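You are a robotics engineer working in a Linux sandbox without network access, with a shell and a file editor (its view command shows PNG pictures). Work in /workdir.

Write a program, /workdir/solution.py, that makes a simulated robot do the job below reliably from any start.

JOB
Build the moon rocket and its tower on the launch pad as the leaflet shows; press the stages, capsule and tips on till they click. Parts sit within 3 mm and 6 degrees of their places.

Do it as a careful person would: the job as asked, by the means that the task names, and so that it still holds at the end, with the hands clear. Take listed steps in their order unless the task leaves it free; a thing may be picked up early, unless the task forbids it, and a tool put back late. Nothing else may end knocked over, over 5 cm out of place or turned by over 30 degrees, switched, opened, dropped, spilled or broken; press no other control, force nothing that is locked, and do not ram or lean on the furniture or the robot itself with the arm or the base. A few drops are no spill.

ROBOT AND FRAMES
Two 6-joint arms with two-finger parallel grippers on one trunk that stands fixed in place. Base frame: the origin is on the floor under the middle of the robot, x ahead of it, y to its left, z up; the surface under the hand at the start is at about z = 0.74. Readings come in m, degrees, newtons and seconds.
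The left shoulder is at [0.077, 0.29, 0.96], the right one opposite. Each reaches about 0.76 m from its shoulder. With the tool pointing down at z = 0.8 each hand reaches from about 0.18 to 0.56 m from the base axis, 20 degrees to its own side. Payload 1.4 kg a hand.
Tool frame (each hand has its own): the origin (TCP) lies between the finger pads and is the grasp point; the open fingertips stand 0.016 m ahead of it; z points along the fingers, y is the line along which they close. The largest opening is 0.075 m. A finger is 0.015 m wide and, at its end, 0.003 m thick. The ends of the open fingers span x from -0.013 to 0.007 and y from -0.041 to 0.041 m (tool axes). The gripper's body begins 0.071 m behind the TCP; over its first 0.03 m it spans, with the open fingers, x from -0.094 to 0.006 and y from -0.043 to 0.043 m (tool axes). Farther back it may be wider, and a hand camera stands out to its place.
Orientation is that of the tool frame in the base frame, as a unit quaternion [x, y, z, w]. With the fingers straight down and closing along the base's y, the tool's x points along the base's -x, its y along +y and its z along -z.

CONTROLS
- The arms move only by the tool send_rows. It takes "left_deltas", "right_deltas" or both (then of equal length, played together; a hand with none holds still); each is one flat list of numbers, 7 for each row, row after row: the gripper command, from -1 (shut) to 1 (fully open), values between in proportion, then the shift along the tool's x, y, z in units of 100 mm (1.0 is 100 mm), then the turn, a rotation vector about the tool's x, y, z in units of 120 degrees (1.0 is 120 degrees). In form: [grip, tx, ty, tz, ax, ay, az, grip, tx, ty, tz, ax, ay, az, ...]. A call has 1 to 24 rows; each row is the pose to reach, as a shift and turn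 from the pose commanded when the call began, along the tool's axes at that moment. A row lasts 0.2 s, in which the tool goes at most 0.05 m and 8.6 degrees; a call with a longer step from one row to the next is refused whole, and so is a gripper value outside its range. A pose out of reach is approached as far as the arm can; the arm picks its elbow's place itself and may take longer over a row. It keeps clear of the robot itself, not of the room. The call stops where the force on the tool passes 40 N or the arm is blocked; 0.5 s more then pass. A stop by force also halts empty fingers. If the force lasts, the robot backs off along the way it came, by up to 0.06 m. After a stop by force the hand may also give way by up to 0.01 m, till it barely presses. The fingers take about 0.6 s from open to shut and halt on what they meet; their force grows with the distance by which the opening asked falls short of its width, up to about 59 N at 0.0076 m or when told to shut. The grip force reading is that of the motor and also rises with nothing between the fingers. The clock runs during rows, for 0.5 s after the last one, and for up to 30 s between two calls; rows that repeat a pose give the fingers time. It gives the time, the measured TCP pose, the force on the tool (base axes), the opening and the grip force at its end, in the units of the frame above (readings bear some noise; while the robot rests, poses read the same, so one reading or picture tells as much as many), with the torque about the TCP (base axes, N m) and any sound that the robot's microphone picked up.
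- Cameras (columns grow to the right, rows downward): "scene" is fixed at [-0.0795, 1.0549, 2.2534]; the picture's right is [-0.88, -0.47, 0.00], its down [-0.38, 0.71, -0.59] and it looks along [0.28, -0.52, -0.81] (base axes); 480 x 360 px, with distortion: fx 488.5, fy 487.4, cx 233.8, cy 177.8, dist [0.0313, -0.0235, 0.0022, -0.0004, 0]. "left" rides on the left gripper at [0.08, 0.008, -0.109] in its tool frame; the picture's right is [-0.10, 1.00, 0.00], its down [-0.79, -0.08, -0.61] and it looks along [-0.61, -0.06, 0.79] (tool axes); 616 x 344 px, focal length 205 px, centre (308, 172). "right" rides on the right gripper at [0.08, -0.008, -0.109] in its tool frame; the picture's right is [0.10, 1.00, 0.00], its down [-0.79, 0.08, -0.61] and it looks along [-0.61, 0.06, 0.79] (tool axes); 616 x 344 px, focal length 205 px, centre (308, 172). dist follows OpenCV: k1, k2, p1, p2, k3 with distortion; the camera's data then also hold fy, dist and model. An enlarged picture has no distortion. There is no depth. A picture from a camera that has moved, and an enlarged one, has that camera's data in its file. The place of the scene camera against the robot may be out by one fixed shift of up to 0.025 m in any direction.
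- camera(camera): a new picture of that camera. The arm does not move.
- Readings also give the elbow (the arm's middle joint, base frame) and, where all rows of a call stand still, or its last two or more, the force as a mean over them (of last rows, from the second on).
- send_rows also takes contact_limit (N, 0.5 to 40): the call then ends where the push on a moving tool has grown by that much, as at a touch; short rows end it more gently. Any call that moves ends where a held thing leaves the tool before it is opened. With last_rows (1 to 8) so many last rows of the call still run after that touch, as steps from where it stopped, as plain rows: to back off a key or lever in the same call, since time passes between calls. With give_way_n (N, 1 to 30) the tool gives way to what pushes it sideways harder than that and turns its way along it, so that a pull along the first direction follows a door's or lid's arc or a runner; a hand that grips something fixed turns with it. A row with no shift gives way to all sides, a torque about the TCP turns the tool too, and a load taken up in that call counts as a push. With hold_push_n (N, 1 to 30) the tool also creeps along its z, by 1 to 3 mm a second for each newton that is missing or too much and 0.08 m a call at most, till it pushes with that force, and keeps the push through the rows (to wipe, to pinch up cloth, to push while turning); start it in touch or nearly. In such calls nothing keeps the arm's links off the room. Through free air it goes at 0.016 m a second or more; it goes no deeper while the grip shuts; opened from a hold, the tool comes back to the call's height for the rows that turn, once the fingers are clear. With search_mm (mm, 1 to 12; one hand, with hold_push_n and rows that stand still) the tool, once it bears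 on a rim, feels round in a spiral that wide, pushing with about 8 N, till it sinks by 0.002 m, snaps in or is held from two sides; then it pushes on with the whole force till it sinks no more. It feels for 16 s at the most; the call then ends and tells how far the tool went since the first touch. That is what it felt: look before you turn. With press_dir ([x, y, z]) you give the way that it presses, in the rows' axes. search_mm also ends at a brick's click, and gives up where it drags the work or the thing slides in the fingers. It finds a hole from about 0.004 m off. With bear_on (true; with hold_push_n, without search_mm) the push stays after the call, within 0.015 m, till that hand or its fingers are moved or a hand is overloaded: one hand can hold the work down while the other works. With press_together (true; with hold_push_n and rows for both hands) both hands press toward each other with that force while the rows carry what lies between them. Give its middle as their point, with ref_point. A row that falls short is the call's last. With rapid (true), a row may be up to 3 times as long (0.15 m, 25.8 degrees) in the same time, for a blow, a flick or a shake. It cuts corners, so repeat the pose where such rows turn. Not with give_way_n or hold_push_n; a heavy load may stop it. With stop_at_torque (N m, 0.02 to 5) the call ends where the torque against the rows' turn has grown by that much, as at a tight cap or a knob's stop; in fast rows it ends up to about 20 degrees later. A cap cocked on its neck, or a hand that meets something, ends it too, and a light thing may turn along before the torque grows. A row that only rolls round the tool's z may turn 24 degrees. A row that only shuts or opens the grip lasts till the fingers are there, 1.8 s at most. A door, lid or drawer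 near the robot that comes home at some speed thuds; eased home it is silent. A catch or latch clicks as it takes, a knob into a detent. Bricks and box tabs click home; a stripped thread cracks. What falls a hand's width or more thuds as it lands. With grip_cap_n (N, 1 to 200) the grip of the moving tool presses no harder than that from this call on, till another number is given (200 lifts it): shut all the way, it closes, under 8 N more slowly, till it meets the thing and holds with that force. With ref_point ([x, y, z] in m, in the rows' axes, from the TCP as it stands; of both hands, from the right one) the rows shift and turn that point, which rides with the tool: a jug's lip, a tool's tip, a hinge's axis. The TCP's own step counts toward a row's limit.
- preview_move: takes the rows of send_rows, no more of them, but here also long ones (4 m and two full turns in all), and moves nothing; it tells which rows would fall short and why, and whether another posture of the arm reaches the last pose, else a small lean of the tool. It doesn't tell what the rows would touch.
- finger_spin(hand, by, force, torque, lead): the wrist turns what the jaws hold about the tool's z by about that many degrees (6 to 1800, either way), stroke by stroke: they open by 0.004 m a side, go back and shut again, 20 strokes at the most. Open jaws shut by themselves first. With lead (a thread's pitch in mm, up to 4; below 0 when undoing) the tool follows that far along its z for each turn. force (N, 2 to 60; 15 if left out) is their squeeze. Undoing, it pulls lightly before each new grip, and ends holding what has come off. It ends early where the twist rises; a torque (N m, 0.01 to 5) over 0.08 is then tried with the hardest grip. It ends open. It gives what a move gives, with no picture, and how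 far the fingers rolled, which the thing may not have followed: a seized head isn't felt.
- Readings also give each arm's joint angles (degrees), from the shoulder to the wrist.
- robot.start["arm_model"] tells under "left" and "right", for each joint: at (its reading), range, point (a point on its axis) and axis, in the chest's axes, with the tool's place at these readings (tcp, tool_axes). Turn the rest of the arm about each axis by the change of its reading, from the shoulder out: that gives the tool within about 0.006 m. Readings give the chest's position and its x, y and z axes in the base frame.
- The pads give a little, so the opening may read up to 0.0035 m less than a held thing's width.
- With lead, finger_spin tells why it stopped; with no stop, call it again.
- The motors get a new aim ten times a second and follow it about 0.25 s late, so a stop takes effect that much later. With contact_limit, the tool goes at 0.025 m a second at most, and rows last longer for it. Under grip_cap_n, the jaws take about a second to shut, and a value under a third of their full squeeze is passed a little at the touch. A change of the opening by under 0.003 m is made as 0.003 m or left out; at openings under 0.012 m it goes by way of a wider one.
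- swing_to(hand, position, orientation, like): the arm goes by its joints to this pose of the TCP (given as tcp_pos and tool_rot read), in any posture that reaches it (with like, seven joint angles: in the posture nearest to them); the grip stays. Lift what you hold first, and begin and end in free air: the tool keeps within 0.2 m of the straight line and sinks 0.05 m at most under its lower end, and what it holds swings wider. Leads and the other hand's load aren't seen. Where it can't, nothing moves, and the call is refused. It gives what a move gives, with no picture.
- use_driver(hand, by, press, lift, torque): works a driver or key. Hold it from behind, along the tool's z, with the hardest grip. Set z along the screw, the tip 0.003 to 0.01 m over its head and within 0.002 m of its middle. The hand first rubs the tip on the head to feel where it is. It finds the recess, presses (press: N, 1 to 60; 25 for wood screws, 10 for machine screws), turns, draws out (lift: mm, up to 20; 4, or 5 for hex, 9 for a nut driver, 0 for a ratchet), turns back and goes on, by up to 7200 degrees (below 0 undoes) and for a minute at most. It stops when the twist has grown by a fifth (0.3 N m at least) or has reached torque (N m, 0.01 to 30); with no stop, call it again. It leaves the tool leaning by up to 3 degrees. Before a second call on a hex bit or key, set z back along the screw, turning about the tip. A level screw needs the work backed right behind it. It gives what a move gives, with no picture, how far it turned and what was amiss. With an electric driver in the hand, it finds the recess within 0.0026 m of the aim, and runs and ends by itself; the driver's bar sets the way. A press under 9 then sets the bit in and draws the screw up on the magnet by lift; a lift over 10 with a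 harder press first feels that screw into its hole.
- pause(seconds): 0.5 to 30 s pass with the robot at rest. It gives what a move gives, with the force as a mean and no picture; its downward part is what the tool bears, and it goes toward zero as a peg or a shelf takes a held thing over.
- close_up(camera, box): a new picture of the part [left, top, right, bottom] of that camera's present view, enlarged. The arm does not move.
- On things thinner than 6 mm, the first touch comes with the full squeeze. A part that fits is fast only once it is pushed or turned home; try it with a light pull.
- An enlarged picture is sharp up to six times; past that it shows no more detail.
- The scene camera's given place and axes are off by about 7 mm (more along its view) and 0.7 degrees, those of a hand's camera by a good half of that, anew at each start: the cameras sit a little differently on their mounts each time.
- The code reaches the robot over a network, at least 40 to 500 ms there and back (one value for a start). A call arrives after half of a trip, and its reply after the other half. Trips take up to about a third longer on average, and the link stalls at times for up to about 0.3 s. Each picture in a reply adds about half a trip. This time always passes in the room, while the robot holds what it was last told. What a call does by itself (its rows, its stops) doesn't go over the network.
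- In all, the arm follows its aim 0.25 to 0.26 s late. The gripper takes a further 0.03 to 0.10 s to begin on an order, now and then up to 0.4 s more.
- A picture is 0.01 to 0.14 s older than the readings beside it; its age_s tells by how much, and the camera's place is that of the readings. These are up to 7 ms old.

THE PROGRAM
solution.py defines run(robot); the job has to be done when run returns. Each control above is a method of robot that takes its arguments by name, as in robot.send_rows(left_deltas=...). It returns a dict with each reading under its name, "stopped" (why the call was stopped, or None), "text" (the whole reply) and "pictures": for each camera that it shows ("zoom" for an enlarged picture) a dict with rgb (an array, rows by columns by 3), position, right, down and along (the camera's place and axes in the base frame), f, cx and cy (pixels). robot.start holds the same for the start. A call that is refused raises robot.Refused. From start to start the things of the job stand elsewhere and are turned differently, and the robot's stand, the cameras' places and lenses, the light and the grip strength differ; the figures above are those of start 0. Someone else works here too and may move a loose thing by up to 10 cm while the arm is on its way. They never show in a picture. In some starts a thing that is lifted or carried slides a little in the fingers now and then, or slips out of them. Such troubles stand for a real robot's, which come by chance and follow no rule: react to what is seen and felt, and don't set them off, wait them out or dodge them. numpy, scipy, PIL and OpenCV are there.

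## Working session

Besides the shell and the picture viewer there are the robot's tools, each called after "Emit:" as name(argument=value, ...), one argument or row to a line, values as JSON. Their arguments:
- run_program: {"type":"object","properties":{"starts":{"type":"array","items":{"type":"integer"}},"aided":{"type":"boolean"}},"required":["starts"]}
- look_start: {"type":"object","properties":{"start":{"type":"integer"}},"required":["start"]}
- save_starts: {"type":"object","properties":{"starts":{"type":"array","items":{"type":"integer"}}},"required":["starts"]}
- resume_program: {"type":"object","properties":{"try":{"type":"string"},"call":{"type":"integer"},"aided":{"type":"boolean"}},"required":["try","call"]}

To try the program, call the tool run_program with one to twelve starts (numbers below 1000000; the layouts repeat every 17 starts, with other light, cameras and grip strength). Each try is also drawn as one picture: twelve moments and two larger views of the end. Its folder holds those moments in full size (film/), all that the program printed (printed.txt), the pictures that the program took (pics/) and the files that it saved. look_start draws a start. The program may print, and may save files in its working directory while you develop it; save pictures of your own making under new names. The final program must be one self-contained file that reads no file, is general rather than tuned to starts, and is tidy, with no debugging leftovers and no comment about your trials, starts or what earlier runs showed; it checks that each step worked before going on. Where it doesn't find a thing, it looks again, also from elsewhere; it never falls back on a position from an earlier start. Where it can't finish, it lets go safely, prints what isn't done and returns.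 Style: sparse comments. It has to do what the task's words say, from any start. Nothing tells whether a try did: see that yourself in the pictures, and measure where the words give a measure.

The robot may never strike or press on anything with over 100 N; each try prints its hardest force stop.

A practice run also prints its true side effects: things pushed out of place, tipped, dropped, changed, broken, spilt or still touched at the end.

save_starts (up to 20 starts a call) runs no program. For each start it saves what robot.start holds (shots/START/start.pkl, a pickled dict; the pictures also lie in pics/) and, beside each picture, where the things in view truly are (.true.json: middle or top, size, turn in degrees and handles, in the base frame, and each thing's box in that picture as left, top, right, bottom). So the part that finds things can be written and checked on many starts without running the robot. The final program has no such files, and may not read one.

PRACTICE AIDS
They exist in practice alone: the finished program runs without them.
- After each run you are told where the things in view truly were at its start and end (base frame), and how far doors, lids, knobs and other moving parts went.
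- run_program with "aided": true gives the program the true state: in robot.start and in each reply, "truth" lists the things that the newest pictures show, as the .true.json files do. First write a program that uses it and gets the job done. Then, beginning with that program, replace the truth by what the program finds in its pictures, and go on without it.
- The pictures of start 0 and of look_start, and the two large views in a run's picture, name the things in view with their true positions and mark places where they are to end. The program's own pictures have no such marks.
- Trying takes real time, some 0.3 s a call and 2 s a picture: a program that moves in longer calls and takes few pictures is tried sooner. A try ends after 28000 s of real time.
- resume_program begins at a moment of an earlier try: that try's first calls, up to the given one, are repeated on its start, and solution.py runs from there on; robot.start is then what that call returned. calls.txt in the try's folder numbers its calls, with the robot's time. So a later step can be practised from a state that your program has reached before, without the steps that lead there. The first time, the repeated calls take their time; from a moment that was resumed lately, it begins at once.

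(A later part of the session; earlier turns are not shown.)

```bash
cd /workdir; n=$(grep -n 'PLAN.*capsule' runs/039_start44/trace.txt | head -1 | cut -d: -f1); tail -n +$n runs/039_start44/trace.txt | grep -v -E 'true (tail|launch|booster|red|second|first|short|nose)' | awk '{k=$1" "$3" "$4; c[k]++; if(c[k]<=2)print}' | cut -c1-150 | head -75
```

```text
 800 PLAN t1176 cpu123 capsule [ 585.2 -197.   748. ] right cost 3.4 w35 tilt -30->-29 seat H[-6.1  0.  19.6]
 801   go left [ 50. -20. 114.  51.  -1.  -0.]
 802   go right [ 9. 42. 88. 20. -5. -6.]
 804   cal n16 [ 0.1 -0.   0.1 -0.  -0.  -0. ]
 805   fit measure capsule sc 0.80 n 127 d [-0.1  0.3 -0.2  0.1  0.1 -0.4] sd [0.4 0.1 0.3] true [ 0.9 -0.3  0.2] y-5.0 t0
 806   line err [ 0.1 -0.6  1.  -0.  -0.2 -0.2] F [-2.   0.   1.1] w 55.2
 808   fit measure capsule sc 0.80 n 123 d [-0.  -0.3  0.1 -0.1 -0.  -0. ] sd [0.3 0.1 0.2] true [0.9 0.  0.1] y-5.0 t0
 809   line err [-1.   0.2  0.4  0.2 -0.   0.1] F [-1.9 -0.6  0.6] w 55.2
 810   line err [ 1.7  0.8  0.3  0.  -0.3 -0.2] F [-2.7 -1.1  0.2] w 55.2
 811   line err [-2.5 -0.1 -1.7 -0.1  0.5  0.3] F [ 1.3  1.7 -0.7] w 55.2
 812   line err [ 1.9 -0.5  1.3 -0.1 -0.2 -0.1] F [-0.5 -0.1 -1.4] w 55.2
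 812   settle err [ 1.9 -0.5  1.3 -0.1 -0.2 -0.1] F [-0.5 -0.1 -1.4] w 55.2
 813   grip 0.0 -> 33.8 f 24.5
 814   line err [ 1.8 -0.3 -0.4 -0.  -0.4  0.2] F [ 0.7 -1.7 -1.2] w 33.8
 815   line err [ 0.3  0.5 -2.2  0.1  0.1  0.1] F [ 1.9  0.7 -0.6] w 33.8
 817   fit check_hold capsule sc 0.89 n 104 d [ 0.8  0.1  0.2 -0.  -0.1 -0. ] sd [0.3 0.1 0.2] true [ 0.3 -0.3 -0.8] y-5.0 t1
 817 seat
 819    true crew capsule [  1.3   3.4 235.   38.    1. ]
 819   go right [50. 48. 32. 70.  0.  3.]
 821   fit check_hold capsule sc 0.89 n 104 d [ 0.  0. -0. -0. -0.  0.] sd [0.2 0.3 0.2] true [-2.8 -1.9  0.4] y25.0 t1
 822   cal n17 [-0.1  0.1 -0.1 -0.  -0.   0. ]
 822   fit sight_pad group sc 0.58 n 270 d [-0.8 -0.5  1.4  1.   0.3  0.1] sd [0.3 0.3 0.3] 
 822   settle err [ 2.1  3.2 -1.8 -1.  -0.2 -0.4] F [-0.9 -1.6 -0.6] w 33.8
 823    true crew capsule [  0.   0. 218.  38.   1.]
 823   line err [-0.5 -1.  -1.1 -0.3 -0.3 -0. ] F [4.1 4.3 1.4] w 33.8
 825   fit check_hold capsule sc 0.88 n 104 d [ 0.   0.  -0.   0.  -0.1  0. ] sd [0.3 0.3 0.2] true [-2.  -1.5  0.4] y25.0 t1
 825   fit sight_host second stage sc 0.83 n 137 d [-0.3 -0.2  0.2  0.   0.  -0. ] sd [0.2 0.3 0.3] true [-2.1 -1.6 -0. ] y84.0 t0
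 826    true crew capsule [  0.   0. 214.  38.   0.]
 826   line err [-0.1 -0.5  0.3  0.2  0.1 -0.1] F [1.5 1.5 1.1] w 33.8
 827    true crew capsule [  0.   0. 209.  38.   0.]
 827   line err [0.5 0.1 2.5 0.1 0.1 0. ] F [-0.7  0.   0.3] w 33.8
 828    true crew capsule [ -0.4   1.9 203.   38.    0. ]
 828   line err [ 0.2  1.1  2.6  0.4 -0.2  0.1] F [1.6 2.3 1.2] w 33.8
 828 LOWER capsule True [ 0.3  1.2  1.5  0.4 -0.2  0.1]
 829    true crew capsule [ -1.   -0.2 203.   38.    0. ]
 829   push err [-0.4 -0.9  0.4 -0.  -0.   0. ] F [-0.6 -1.2  2. ] w 33.8 [-0. -0. -5.]
 830   push err [-1.1 -2.1 -1.9 -0.4  0.1  0.1] F [-1.4 -1.8  6. ] w 33.8 [ -0.  -0. -10.]
 831   push err [-1.3 -2.4 -2.8 -0.5  0.2  0.1] F [-0.2  0.6 12.5] w 33.8 [ -0.  -0. -14.]
 832   push err [-0.8 -1.9  0.2 -0.2 -0.  -0.1] F [ 1.6 -0.7  0.4] w 33.8 [-0. -0. -3.]
 833    true crew capsule [  1.3   3.4 209.   38.    1. ]
 833   push err [ 2.5  2.2  7.7  1.1 -1.  -0.1] F [2.7 2.9 1.4] w 33.8 [0. 0. 2.]
 834    true crew capsule [  0.3   3.1 205.   38.   10. ]
 834   grip 47.8 -> 47.7 f 0.1
 835   line err [ 1.4  1.2 -0.4  0.1 -0.   0.2] F [ 1.3  0.6 -0.7] w 47.7
 837   fit confirm capsule sc 0.27 n 108 d [ 0.7  0.8  0.2 -1.1 -0.7  0. ] sd [0.5 0.6 0.5] true [-1.9  0.5  3.3] y25.0 t10
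 837 SETBACK the capsule has not stayed on
 837 seek
 838   go right [ 25.  39.  54.  73. -23.  84.]
 843   cal n18 [-0.1  0.  -0.1 -0.   0.   0. ]
 844   go right [-12. -26. 120.  55.   0.   0.]
 845   go left [ 28.  28.  99.  75.  48. -66.]
 850   cal n48 [ 0.  0. -0.  0. -0.  0.]
 851   go left [ 50. -20. 115.  50.  -0.  -0.]
 852   go right [56. 32. 66. 74. 23. 94.]
 857   cal n19 [-0.1 -0.  -0.1 -0.   0.   0. ]
 857   fit measure capsule sc 0.17 n 66 d [ 0.6  0.2  0.4  0.1  0.  -0. ] sd [1.5 0.3 0.5] true [-1.8  1.2  3.1] y25.0 t10
 857   fit measure launch pad sc 0.66 n 953 d [-0.9  0.9  1.   0.1  0.2 -0. ] sd [0.2 0.1 0.2] true [-1.4 -2.5 -2.5] y-13.0 t0
 857 SEARCH [] lost ['capsule']
 857 SEARCH [] lost ['capsule']
 858   go right [-12. -26. 120.  55.   1.   0.]
 859   go left [ 11.  27.  90.  66.  15. -94.]
 864   cal n49 [-0.  0. -0.  0.  0.  0.]
 865   go left [ 20.  20. 119.  35.  35.  -9.]
 870   cal n50 [-0.1  0.  -0.  -0.   0.   0. ]
 871   go left [  8.  21. 101.  51.  43.  96.]
 876   cal n51 [-0.  0. -0. -0.  0.  0.]
 876   fit measure capsule sc 0.00 n 0 d [ 0.  0.  0.  0. -0.  0.] sd [2.  2.  0.8] true [-1.2  1.3  3.5] y25.0 t10
 876   fit measure launch pad sc 0.65 n 763 d [ 0.2  0.4 -0.4 -0.  -0.1  0. ] sd [0.2 0.1 0.2] true [-2.5 -2.  -1.1] y-13.0 t0
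 876 SEARCH [] lost ['capsule']
 876 SEARCH [] lost ['capsule']
 877   go left [-55.  45.  73.  53. -29.  82.]
 882   cal n52 [ 0.  0. -0.  0.  0.  0.]
 884   go left [ 50. -21. 115.  50.  -0.  -0.]
 885   go right [  31.   37.   92.   39.  -11. -104.]
 890   cal n20 [-0. -0.  0. -0. -0. -0.]
```

```bash
cd /workdir/dev; wc -l kin.py vis.py shapes.py parts.py room.py find.py arm.py plan.py job.py; cat job.py
```

```text
   214 kin.py
   155 vis.py
   241 shapes.py
   108 parts.py
   108 room.py
   253 find.py
   236 arm.py
   292 plan.py
   542 job.py
  2149 total
from plan import *
from contextlib import contextmanager

SURVEY = {'left': [[15, 0, 100, 70, -10, 35], [-40, 20, 80, 80, -30, 105], [25, 30, 65, 80, -10, 100],
                   [20, 30, 60, 80, 0, -40], [30, 25, 80, 75, 35, -100], [-20, -15, 110, 55, 0, -80]],
          'right': [[10, 5, 95, 75, -15, 10], [5, -5, 115, 60, -35, 100], [45, -5, 115, 20, 10, 100],
                    [15, 20, 75, 80, 10, -30], [35, 30, 70, 80, 25, -95], [5, 25, 75, 70, 5, -80]]}
AROUND = np.array([EX, -EX, EY, -EY, EZ, -EZ])
ELBOW_ROOM = Shape().lathe([(100, 0), (100, 13)]).done()
PARK = {'left': rad([50, -20, 115, 50, 0, 0]), 'right': rad([-12, -25, 120, 55, 0, 0])}


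class Step:
    """A step of the leaflet, in mm: the seat on the pad, how deep the part goes on and from how high it comes down."""

    def __init__(self, kind, seat, entry, rise, host):
        self.kind, self.host, self.clicks = kind, host, kind in LEDGES
        self.seat, self.entry, self.rise = turn(2, rad(seat[3])) @ shift(*np.array(seat[:3]) * MM), entry * MM, rise * MM


STEPS = [Step(TAIL, (0, 0, 0, 0), 10.5, 40, PAD),
         *(Step(FIN, (0, 36, 0, yaw), 30, 55, TAIL) for yaw in (0, 180)),
         *(Step(BOOSTER, (36, 0, 0, yaw), 11.4, 65, PAD) for yaw in (0, 180)),
         Step(FIRST, (0, 0, 38, 0), 10, 115, TAIL),
         Step(YOKE, (0, 0, 122, 0), 26, 50, FIRST),
         *(Step(TIP, (x, y, 126, 0), 11, 50, BOOSTER) for x, y in PINS),
         Step(SECOND, (0, 0, 136, 0), 12, 45, FIRST),
         Step(CAPSULE, (0, 0, 182, 0), 9, 35, SECOND),
         Step(SPIKE, (0, 0, 209, 0), 7, 30, CAPSULE),
         Step(TOWER, (*SOCKET, 0, 0), 13.6, 40, PAD)]


class Thing:
    def __init__(self, kind, T):
        self.kind, self.T, self.step = kind, T, None
        self.lost, self.sought = True, False

    def points(self):
        return apply(self.T, self.kind.skin)


def alike(kind, T, like):
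    """Of the poses in which the part looks as it does at T, the one nearest to the other pose."""
    D = inv(T) @ like
    angle = np.arctan2(D[1, 0] - D[0, 1], D[0, 0] + D[1, 1])
    return T @ turn(2, angle - wrap(angle, 2 * np.pi / kind.fold) if kind.fold else angle)


def arm_body(arm, q):
    body, around = Shape(), unit([p for p in product((-1, 0, 1), repeat=3) if any(p)])
    for P, radii in ((hand_points(arm.tool(q), OPEN), HAND[:, 3]), (limb_points(arm, q), LIMB_RADII)):
        P = (P[:, None] + radii[:, None, None] * around).reshape(-1, 3)
        body.solid(P[np.argmax(P @ around.T, 0)] / MM)
    return body.done(), np.eye(4)


def scatter(arm, attempt):
    """Offsets in a spiral; it is drawn out along the view, where the foot of a long part is least certain."""
    across = unit(arm.tool()[:3, 1] * (1, 1, 0))
    along = np.cross(across, EZ) * np.sign(np.cross(across, EZ) @ (arm.tool() @ (arm.hold - arm.eye))[:3, 3])
    angle = 2.4 * (attempt - 1)
    return np.sqrt(attempt) * ((0.0005 + 0.014 * norm(arm.hold[:3, 3])) * np.cos(angle) * along + 0.0006 * np.sin(angle) * across)


class Job:
    def __init__(self, robot):
        self.arms = [Arm(robot, hand) for hand in BASE]
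        self.things = [Thing(kind, shift(0.45, 0.1, MAT_Z)) for kind in KIT]
        self.pad, self.room, self.step, self.last = self.things[0], None, None, None

    # Knowing where things are

    def survey(self):
        self.arms[1].follow([PARK['right']])
        views, corner = [], None
        for arm in self.arms:
            stops = []
            for q in SURVEY[arm.hand]:
                arm.follow([rad(q)])
                tiles = arm.tiles()
                stops.append((arm.q, arm.play, tiles))
            arm.follow([PARK[arm.hand]])
            seen = arm.calibrate(stops)
            own = mat_corner(seen)
            corner = own if corner is None else corner
            arm.shift_frame(corner - own)
            views += [v.posed(shift(*(corner - own)) @ v.T) for v in seen]
        self.room = Room(corner)
        self.room.find_leaflet(views)
        self.room.find_cloth(views)
        for thing in self.search(views, np.zeros(2), 1):
            if thing.kind in STANDS:
                self.room.fixtures.append((STANDS[thing.kind], thing.T))

    def search(self, views, centre, radius, level=None):
        known = self.bodies(*self.assembly()) if self.pad.lost else self.bodies()
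        found, search = [], Search(self.room, views, centre - radius, centre + radius, known, level)
        for kind, fit in search.find([t.kind for t in self.things if t.lost]):
            thing = min((t for t in self.things if t.lost and t.kind is kind), key=lambda t: norm((t.T - fit.T)[:2, 3]))
            if thing is self.pad:
                self.move_pad(kind.resting(fit.T, self.room))
            thing.T, thing.lost, thing.sought = kind.resting(fit.T, self.room), False, False
            found.append(thing)
        return found

    def look_round(self, point, count=3):
        """Pictures of a place from several sides."""
        rng, choices, views, sides = np.random.default_rng(len(self.arms[0].cal.seen)), [], [], [EZ * -1]
        for arm in self.arms:
            qs = rng.uniform(rad([-80, -25, 50, -20, -50, -110]), rad([80, 50, 130, 80, 50, 110]), (20000, 6))
            C = arm.cal.camera(qs)
            away, local = C[:, :3, 3] - point, apply(inv(C), point[None])[:, 0]
            good = norm(unit(local) - (0, -0.35, 0.94), axis=1) < 0.3
            good &= (np.abs(norm(away, axis=1) - 0.27) < 0.06) & (unit(away)[:, 2] > 0.6) & (leeway(arm.hand, qs) > rad(5))
            qs, away = qs[good][:150], away[good][:150]
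            free = self.space(arm).along(arm, qs) > 0.025 if len(qs) else []
            choices += [(arm, q, side) for q, side in zip(qs[free], unit(away[free]))]
        while choices and len(sides) <= count:
            arm, q, side = choices.pop(int(np.argmax([norm(c[2] - sides, axis=1).min() + c[2][2] for c in choices])))
            self.clear_way(arm)
            if self.space(arm).route(arm, q) is not None:
                self.go(arm, q, OPEN)
                views += arm.recalibrate(arm.tiles())
                sides.append(side)
        return views

    def seek(self, thing):
        """Looks for a lost thing: round its last place, then all over the table."""
        patches = [(*(self.room.low + (0.16, y)), MAT_Z) for y in (0.05, 0.28, 0.52, 0.75)]
        last, views = np.r_[thing.T[:2, 3], np.clip(thing.T[2, 3] - 0.08, MAT_Z, 0.86)], []
        for point in [last] + sorted(np.array(patches), key=lambda p: norm(p - last)):
            fresh = self.look_round(point)
            fit = self.measure(thing, views_of(thing.points(), fresh), 0.004, 0.002)
            if self.perched(thing, self.step) and fit.score > thing.kind.need + 0.1 and fit.count > 40:
                thing.T, thing.lost = fit.T, False
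                return
            for other in self.things:
                if not other.lost and not other.step and norm((other.T[:3, 3] - point)[:2]) < 0.16:
                    fit = self.measure(other, views_of(other.points(), fresh), 0.004, 0.002)
                    other.lost = fit.count > 80 and fit.score < 0.7 * other.kind.need
            views += fresh
            self.search(views, point[:2], 0.2 if point is last else 0.3)
            for support in self.assembly():
                if thing.lost and not self.pad.lost and support.kind in (PAD, YOKE) and norm((support.T[:3, 3] - point)[:2]) < 0.3:
                    self.search(views, support.T[:2, 3], support.kind.shape.radius, support.T[2, 3] + 0.004 * (support.kind is YOKE))
            if not thing.lost:
                return
        thing.sought = True

    def bodies(self, *skip):
        return [(t.kind.shape, t.T) for t in self.things if t not in skip and not t.lost]

    def screens(self, *skip):
        return [(shape, T, -0.001) for shape, T in (*self.bodies(*skip), *self.room.fixtures)]

    def assembly(self):
        return [t for t in self.things if t.step or t is self.pad]

    def move_pad(self, T):
        change = T @ inv(self.pad.T)
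        for thing in self.assembly():
            thing.T = change @ thing.T

    def measure(self, thing, views, reach, loose, steps=()):
        if not views:
            return Fit(thing.T, 0.0, 0, None)
        spread = (loose, loose, 0.0008, 0.03, 0.03, 30 * loose)
        return fit_round(thing.kind.shape, thing.T, max(thing.kind.need + 0.1, 0.65 * (thing.kind is TOWER)), steps, views, spread, reach, self.screens(thing))

    def sight(self, arm, thing, reach, loose):
        """Takes a close look at a part that is to be picked up."""
        fit = self.measure(thing, [arm.look(thing.points(), 2000 * reach + 4)], reach, loose, reach * AROUND[:4])
        if fit.score < thing.kind.need or fit.count < 15:
            thing.lost = True
            raise Setback('the %s is not where it was' % thing.kind.name)
        thing.T = alike(thing.kind, fit.T, thing.T)

    def sight_pad(self, arm):
        """The pad's pose as the arm sees it from where it is."""
        built = self.assembly()
        group = Group([(t.kind.shape, inv(self.pad.T) @ t.T) for t in built], np.zeros(3))
        views = arm.recalibrate([arm.look(np.vstack([t.points() for t in built]), 12)])
        screens = self.screens(arm.held, *built) + [(arm.held.kind.shape, arm.tool() @ arm.hold, -0.002)]
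        fit = fit_round(group, self.pad.T, 0.42, 0.008 * AROUND, views, (0.004, 0.004, 0.002, 0.008, 0.008, 0.03), 0.008, screens, 500)
        if fit.score < 0.3:
            self.pad.lost = fit.count > 100
            raise Setback('the pad is not where it was')
        self.move_pad(fit.T)
        return fit.T

    def sight_host(self, arm, step, goal):
        """The part's seat, from a close look at what it goes on."""
        thing, kind = arm.held, step.kind
        host = min((t for t in self.assembly() if t.kind is step.host), key=lambda t: norm((t.T - goal)[:2, 3]))
        nominal = self.pad.T @ (host.step.seat if host.step else np.eye(4))
        around = apply(shift(z=step.entry) @ goal, kind.skin[kind.skin[:, 2] < 0.02] * (1.6, 1.6, 0))
        lengths = (1,) if kind.shape.high[2] < 0.1 else (1, 0.05)
        views = [arm.look(np.vstack([apply(arm.tool() @ arm.hold, kind.skin[kind.skin[:, 2] < z]), around, around - 0.02 * EZ]), 14) for z in lengths]
        self.assure_hold(arm, views)
        held = [(kind.shape, arm.tool() @ arm.hold, -0.001)]
        spread = (0.0012, 0.0012, 0.0004, 0.005, 0.005, 0.03 if host.step else 0.005)
        fit = fit_pose(host.kind.shape, host.T, views, spread, 0.003, self.screens(thing, host) + held)
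        return alike(host.kind, fit.T, nominal) @ inv(nominal) @ goal

    def check_hold(self, arm, views=None, fresh=False):
        """Measures how the part sits in the fingers, where it may have slid; a change within the picture's doubt is left out."""
        views = views or [arm.look(apply(arm.tool() @ arm.hold, arm.held.kind.skin), 18)]
        kind, T, screens = arm.held.kind, arm.tool(), self.screens(arm.held)
        spread = np.array([0.0015, 0.0005, 0.0015, 0.03, 0.06, 0.03])
        fit = first = fit_pose(kind.shape, T @ arm.hold, views, spread, 0.004, screens, axes=T[:3, :3])
        down = unit(T[2, :3] * (-1, 0, -1))
        slides = [down * s for s in np.arange(0, 0.01 + 0.4 * kind.shape.radius, 0.005)]
        for angles in ((0,), (8, -8, 16, -16, 28, -28)):
            for angle, slide in product(rad(angles), slides + [*0.006 * AROUND[[0, 1, 4]]]) if fit.score < 0.7 else ():
                other = fit_pose(kind.shape, T @ shift(*slide) @ turn(1, angle) @ arm.hold, views, 2.5 * spread, 0.005, screens, axes=T[:3, :3])
                fit = other if other.score > max(fit.score, first.score + 0.12) and other.count > 0.5 * first.count else fit
        if fit.score < 0.8 * kind.need:
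            return False
        found, middle = alike(kind, fit.T, T @ arm.hold), shift(*kind.shape.middle)
        change = gap(T @ arm.hold @ middle, found @ middle)
        if fresh or change @ np.linalg.solve(fit.cov, change) > 9:
            arm.hold = inv(T) @ found
        return True

    def assure_hold(self, arm, views=None, fresh=False):
        if not self.check_hold(arm, views, fresh):
            raise Setback('the %s has shifted in the fingers' % arm.held.kind.name)

    # Moving through the room

    def robot_bodies(self, arm, parked=False):
        return [(TRUNK, arm.cal.base())] + [arm_body(a, PARK[a.hand] if parked else a.q) for a in self.arms if a is not arm]

    def space(self, arm, *skip, parked=False, ghosts=()):
        robot = self.robot_bodies(arm, parked) if arm else []
        return Space(self.room, [*self.bodies(*skip), *self.room.fixtures, *self.room.leaflet, *robot, *ghosts])

    def go(self, arm, goal, opening=None):
        """Through free air to the joint angles or the pose."""
        goal = arm.joints(goal) if goal.ndim > 1 else goal
        arm.opening = opening or arm.opening
        way = None if np.isnan(goal).any() else self.space(arm, arm.held).route(arm, goal)
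        if way is None:
            raise Setback('there is no free way for the %s hand' % arm.hand)
        if not arm.travel(way):
            raise Setback('the %s hand was stopped: %s' % (arm.hand, arm.stopped))

    def clear_way(self, arm=None):
        for other in self.arms:
            if other is not arm and np.abs(other.q - PARK[other.hand]).max() > rad(5):
                self.go(other, PARK[other.hand])

    def planner(self, thing, holds=HOLDS, skip=(), ghosts=()):
        spaces = {None: self.space(None, thing, *skip, ghosts=ghosts)}
        for arm in self.arms:
            spaces[arm] = self.space(arm, thing, *skip, parked=True, ghosts=ghosts)
            spaces[arm, 'robot'] = Space(self.room, self.robot_bodies(arm, True))
        return Planner(self.arms, holds[thing.kind], spaces)

    # Handling parts

    def widest(self, thing, T, width, gaps):
        """The opening that leaves the fingers most room on both their sides."""
        openings = np.minimum(width + 2 * np.array(gaps), OPEN)
        space = self.space(None, thing)
        free = np.min([space.hand(np.tile(T @ shift(z=-back), (len(gaps), 1, 1)), openings, floor=4) for back in (0, 0.01, 0.025)], 0)
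        return openings[np.argmax(np.minimum(free, (openings - width) / 2))]

    @contextmanager
    def approach(self, thing, move, opening):
        """Brings the hand up to the part by sight and gives the pose to take; backs off after a setback."""
        arm, thing.T = move.arm, move.start
        self.go(arm, thing.T @ move.H @ shift(z=-BACK), opening)
        arm.recalibrate([arm.picture(arm.pixels(apply(thing.T, thing.kind.shape.middle)), 2.0)])
        self.sight(arm, thing, 0.006, 0.004)
        try:
            arm.reach(thing.T @ move.H @ shift(z=-0.02), 0.012)
            self.sight(arm, thing, 0.003, 0.002)
            yield thing.T @ move.H
        except Setback:
            arm.line(thing.T @ move.H @ shift(z=-BACK), 0.012)
            raise

    def pick(self, thing, move):
        arm, kind = move.arm, thing.kind
        opening = self.widest(thing, move.start @ move.H, move.width, (0.002, 0.003, 0.004, 0.006, 0.008, 0.01))
        with self.approach(thing, move, opening) as grasp:
            arm.reach(grasp @ shift(z=-0.008), 0.006)
            arm.reach(grasp, 0.004)
            arm.settle(grasp, 0.0018)
            arm.grip(0)
            if not max(0.002, move.width - 0.005) < arm.width < move.width + 0.003:
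                arm.grip(opening)
                raise Setback('the fingers closed beside the ' + kind.name)
        arm.held, arm.hold = thing, inv(arm.tool()) @ thing.T
        arm.hold = shift(y=(inv(move.H) - arm.hold)[1, 3]) @ arm.hold
        lift = LIFT + self.step.entry * self.perched(thing, self.step)
        arm.line(shift(z=lift) @ grasp, 0.008)
        arm.line(shift(z=lift + 0.01) @ grasp @ shift(z=-0.025))
        self.assure_hold(arm, fresh=True)

    def let_go(self, arm):
        thing, T = arm.held, arm.tool()
        thing.T, arm.held = T @ arm.hold, None
        arm.grip(self.widest(thing, T, arm.width + 0.002, (0.002, 0.003, 0.004, 0.006)), 3)

    def back_off(self, arm):
        arm.line(arm.tool() @ shift(z=-BACK), 0.012)

    def set_down(self, move):
        arm, thing = move.arm, move.arm.held
        end = alike(thing.kind, move.end, move.end @ move.H @ arm.hold) @ inv(arm.hold)
        self.go(arm, shift(z=LIFT + 0.01) @ end @ shift(z=-0.025))
        arm.recalibrate([arm.picture(arm.pixels(apply(move.end, thing.kind.shape.middle)), 2.0)])
        seen = self.check_hold(arm)
        if seen:
            end = alike(thing.kind, move.end, end @ arm.hold) @ inv(arm.hold)
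            if self.space(None, thing).hand(end[None], arm.width + 0.001, floor=1)[0] < -0.003 or not joint_room(arm.joints(end)) > 0:
                raise Setback('the %s cannot be set down as it sits in the fingers' % thing.kind.name)
            arm.line(shift(z=0.007) @ end, 0.008)
            arm.line(shift(z=-0.002) @ end, 0.003, free=False)
        else:
            arm.feel_down(end, 0.028)
        self.let_go(arm)
        thing.T, thing.lost = shift(*(thing.T[:3, 3] - move.end[:3, 3]) * (1, 1, 0)) @ move.rest, not seen
        self.back_off(arm)

    def free_hands(self):
        for arm in self.arms:
            if arm.held:
                move = self.planner(arm.held).way_out(arm)
                if move is None:
                    spot = shift(*self.planner(arm.held).spots(1)[0] - (arm.tool() @ arm.hold)[:3, 3]) @ arm.tool()
                    lowest = min(apply(spot @ arm.hold, arm.held.kind.skin)[:, 2].min(), (hand_points(spot, arm.width)[:, 2] - HAND[:, 3]).min())
                    end = shift(z=MAT_Z + 0.002 - lowest) @ spot @ arm.hold
                    move = Move(arm, inv(arm.hold), arm.width, None, end, end, 0)
                self.set_down(move)

    def lower(self, arm, aim, step):
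        """Feeds the part down, wiggling it where it sticks. True once it is in."""
        def height():
            return (arm.tool() @ arm.hold - aim)[2, 3]
        end = aim @ inv(arm.hold)
        while height() > (0.5 * step.entry if step.clicks else 0.0015):
            before = height()
            enough = max(before - 0.003, 0.0015)
            arm.line(shift(z=max(before - 0.008, -0.003)) @ end, 0.003, free=False)
            if height() > enough:
                if step.kind is TOWER and height() > 0.6 * step.entry:
                    return False
                ahead = unit(np.r_[(aim - arm.tool() @ arm.hold)[:2, 3], 0])
                sways = [ahead, ahead, np.cross(EZ, ahead), -ahead, -ahead, np.cross(ahead, EZ), ahead, 0, 0]
                arm.push(shift(z=height() - 0.003) @ end, [2.2 * sway - 2.5 * EZ for sway in sways])
                if height() > enough:
                    if height() > min(0.006, 0.35 * step.entry):
                        return False
                    break
        return norm((arm.tool() @ arm.hold - aim)[:2, 3]) < 0.011

    def press(self, arm, T, point, forces, opening=None):
        """Presses harder and harder till the part clicks or the hand gives way, then eases off."""
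        for force in forces:
            firm = arm.push(T, [-EZ * f for f in (force - 2.5, force - 1, force, force)], point)
            if not firm or self.clicked() or norm(gap(T, arm.tool())[:3]) > 0.004 + 0.00045 * force:
                break
        if firm and force > 5:
            firm = arm.push(T, [-EZ * f for f in np.linspace(force, 3, int(force / 4) + 2)[1:]], point)
        arm.push(T if firm else arm.tool(), [0 * EZ, 2 * EZ], point, opening)

    def press_home(self, thing, move):
        """Presses a part that sits on its seat with the fingertips on its ledge, where they cannot slide."""
        arm = move.arm
        with self.approach(thing, move, move.width + 0.008) as T:
            arm.reach(shift(z=0.004) @ T, 0.005)
            arm.settle(shift(z=0.004) @ T, 0.0015)
            arm.grip(move.width, 3)
            arm.line(T, 0.002, free=False)
            self.press(arm, T, apply(T, 0.016 * EZ), (4, 10, 16, 20, 24, 27, 30, 33, 36), move.width + 0.006)
        self.back_off(arm)
        if not self.clicked():
            raise Setback('the %s has not clicked' % thing.kind.name)

    def seat(self, step, move):
        arm, thing, kind = move.arm, move.arm.held, step.kind
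        spin = inv(self.pad.T @ step.seat) @ alike(kind, move.end, move.end @ move.H @ arm.hold)
        berth = shift(y=0.003 * (kind is FIN))
        self.go(arm, shift(z=step.rise) @ self.pad.T @ step.seat @ spin @ berth @ inv(arm.hold))
        self.assure_hold(arm)
        goal = self.sight_pad(arm) @ step.seat @ spin
        end = goal @ inv(arm.hold)
        if not joint_room(arm.joints(end)) > 0 or self.space(None, thing).hand(end[None], arm.width + 0.001)[0] < -0.0025:
            raise Setback('the %s cannot be put on as it sits in the fingers' % kind.name)
        arm.settle(shift(z=step.rise) @ goal @ berth @ inv(arm.hold), 0.002)
        try:
            arm.reach(shift(z=step.entry + 0.009) @ goal @ berth @ inv(arm.hold), 0.008)
            for attempt in range(10):
                aim = self.sight_host(arm, step, goal)
                trial = shift(*scatter(arm, attempt)) @ aim
                arm.line(shift(z=step.entry + 0.003) @ trial @ inv(arm.hold), 0.004)
                if self.lower(arm, trial, step):
                    break
                arm.line(shift(z=step.entry + 0.009 - (arm.tool() @ arm.hold - aim)[2, 3]) @ arm.tool(), 0.005, free=False)
            else:
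                raise Setback('the %s does not go on' % kind.name)
            end = shift(*(arm.tool() @ arm.hold - aim)[:2, 3] / 2) @ aim @ inv(arm.hold)
            self.press(arm, end, aim[:3, 3], (5, 10, 14) if step.clicks else (4,))
        except Setback:
            arm.line(shift(z=step.rise - (arm.tool() @ arm.hold - goal)[2, 3]) @ arm.tool(), 0.008)
            raise
        self.let_go(arm)
        thing.T = aim
        self.back_off(arm)
        self.confirm(arm, thing, step)

    def confirm(self, arm, thing, step):
        """Checks that the part has stayed on its seat; one that has not clicked yet is left to be pressed home."""
        aim = thing.T
        fit = fit_pose(thing.kind.shape, aim, [arm.look(thing.points(), 14)], (0.002,) * 3 + (0.04,) * 3, 0.004, self.screens(thing))
        if not self.clicked() and fit.score < 0.7 * thing.kind.need and fit.count > 15:
            thing.lost = True
            raise Setback('the %s has not stayed on' % thing.kind.name)
        thing.T = fit.T
        if self.home(thing, step, aim):
            thing.T, thing.step = moved(aim, gap(aim, fit.T) * (1, 1, 0, 0, 0, 1)), step
        elif not (step.clicks and self.perched(thing, step)):
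            raise Setback('the %s sits askew' % thing.kind.name)

    # The job

    def clicked(self):
        return any(arm.clicked for arm in self.arms)

    def perched(self, thing, step):
        """Whether the part is on the step's seat, home or not."""
        D = inv(self.pad.T @ step.seat) @ thing.T
        return norm(D[:2, 3]) < 0.007 and -0.005 < D[2, 3] < 0.6 * step.entry and D[2, 2] > 0.98

    def home(self, thing, step, seat):
        off = gap(seat, alike(thing.kind, thing.T, seat))
        return self.clicked() if step.clicks else off[2] < 0.003 and norm(off[:2]) < 0.004 and norm(off[3:5]) < rad(6)

    def loose(self, kinds=KIT[1:]):
        return [t for t in self.things if t.kind in kinds and not t.step and not t.lost]

    def put_by(self, thing, shunned, *ghosts):
        """A move to a spot from where the part gets to its seat when its turn comes."""
        step = [s for s in STEPS if s.kind is thing.kind][-1]
        planner = self.planner(thing, ghosts=[*self.built_by(step), *ghosts])
        return planner.plan(thing.T, self.pad.T @ step.seat, step, shunned, self.planner(thing))

    def built_by(self, step):
        return [(s.kind.shape, self.pad.T @ s.seat) for s in STEPS[:STEPS.index(step)] if not any(t.step is s for t in self.things)]

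    def fetch_early(self, shunned):
        """Moves for parts that the rocket would come to stand in the way of."""
        for thing in self.loose():
            step = [s for s in STEPS if s.kind is thing.kind][-1]
            gone = self.loose([s.kind for s in STEPS[:STEPS.index(step)]])
            later = self.planner(thing, skip=gone, ghosts=self.built_by(step)).access(thing.T)
            if later > 3.5 and later > self.planner(thing).access(thing.T) + 1.5:
                yield thing, self.put_by(thing, shunned)

    def make_room(self, thing, step, shunned):
        """Moves for neighbours that stand in the way of the part or of its seat."""
        for T, seated in ((thing.T, None), (self.pad.T @ step.seat, step)):
            cost = self.planner(thing).access(T, seated)
            near = sorted((t for t in self.loose() if t is not thing), key=lambda t: norm((t.T - T)[:2, 3]))
            for k, other in enumerate(near[:4] if cost > 4.5 else ()):
                if max(self.planner(thing, skip=near[:k + 1]).access(T, seated), self.planner(other).access(other.T)) < cost - 2:
                    yield other, self.put_by(other, shunned, (ELBOW_ROOM, shift(*T[:2, 3], MAT_Z)))

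    def options(self, step, shunned):
        """Parts and moves that bring the step on, the most fitting first; a move is None where there is no way."""
        parts = self.loose([step.kind])
        for thing in parts:
            if step.clicks and self.perched(thing, step) and sum(m.end is None for m in shunned[-4:]) < 4:
                yield thing, self.planner(thing, LEDGES).visit(thing.T, step, shunned)
        if step is STEPS[0] and len(shunned) < 3:
            yield from self.fetch_early(shunned)
        for thing in sorted(parts, key=lambda t: (t is not self.last, self.planner(t).access(t.T) > 4.5, norm((t.T - self.pad.T)[:2, 3]))):
            yield from self.make_room(thing, step, shunned)
            yield thing, self.planner(thing).plan(thing.T, self.pad.T @ step.seat, step, shunned)

    def advance(self, step, shunned):
        """One move of a part: to its seat, to a spot on the way or aside, or down on its seat."""
        self.free_hands()
        for thing in self.things:
            if thing.lost and (not thing.sought or thing is self.pad or thing.kind is step.kind and not self.loose([step.kind])):
                self.seek(thing)
        if self.pad.lost or not self.loose([step.kind]):
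            raise Impasse('the %s is nowhere to be seen' % (PAD if self.pad.lost else step.kind).name)
        for thing in self.loose([step.kind]):
            if self.perched(thing, step) and self.home(thing, step, self.pad.T @ step.seat):
                thing.T, thing.step = self.pad.T @ step.seat, step
                return
        thing, move = next((option for option in self.options(step, shunned) if option[1]), (None, None))
        if move is None:
            raise Impasse('the %s cannot be brought to its seat' % step.kind.name)
        self.last = thing
        shunned.append(move)
        self.clear_way(move.arm)
        if move.end is None:
            return self.press_home(thing, move)
        self.pick(thing, move)
        self.seat(step, move) if move.rest is None else self.set_down(move)
        shunned.pop()

    def do(self, step):
        self.step, shunned, tries = step, [], 0
        for arm in self.arms:
            arm.clicked = False
        while not any(t.step is step for t in self.things):
            tries += 1
            if tries > 16:
                raise Impasse('the %s would not go on' % step.kind.name)
            try:
                self.advance(step, shunned)
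            except Setback as why:
                print('%s; trying again' % why)

    def withdraw(self):
        """Sets down what is held and takes the hands clear."""
        for _ in range(4):
            try:
                self.free_hands()
                return self.clear_way()
            except (Setback, Impasse) as why:
                print(why)


def run(robot):
    job = Job(robot)
    try:
        job.survey()
        for step in STEPS:
            job.do(step)
    except Exception as why:
        print('Stopping: %s.' % why)
    if job.room:
        job.withdraw()
    undone = [step.kind.name for step in STEPS if not any(thing.step is step for thing in job.things)]
    print('Not put on: %s.' % ', '.join(undone) if undone else 'The rocket and its tower stand on the pad.')
```

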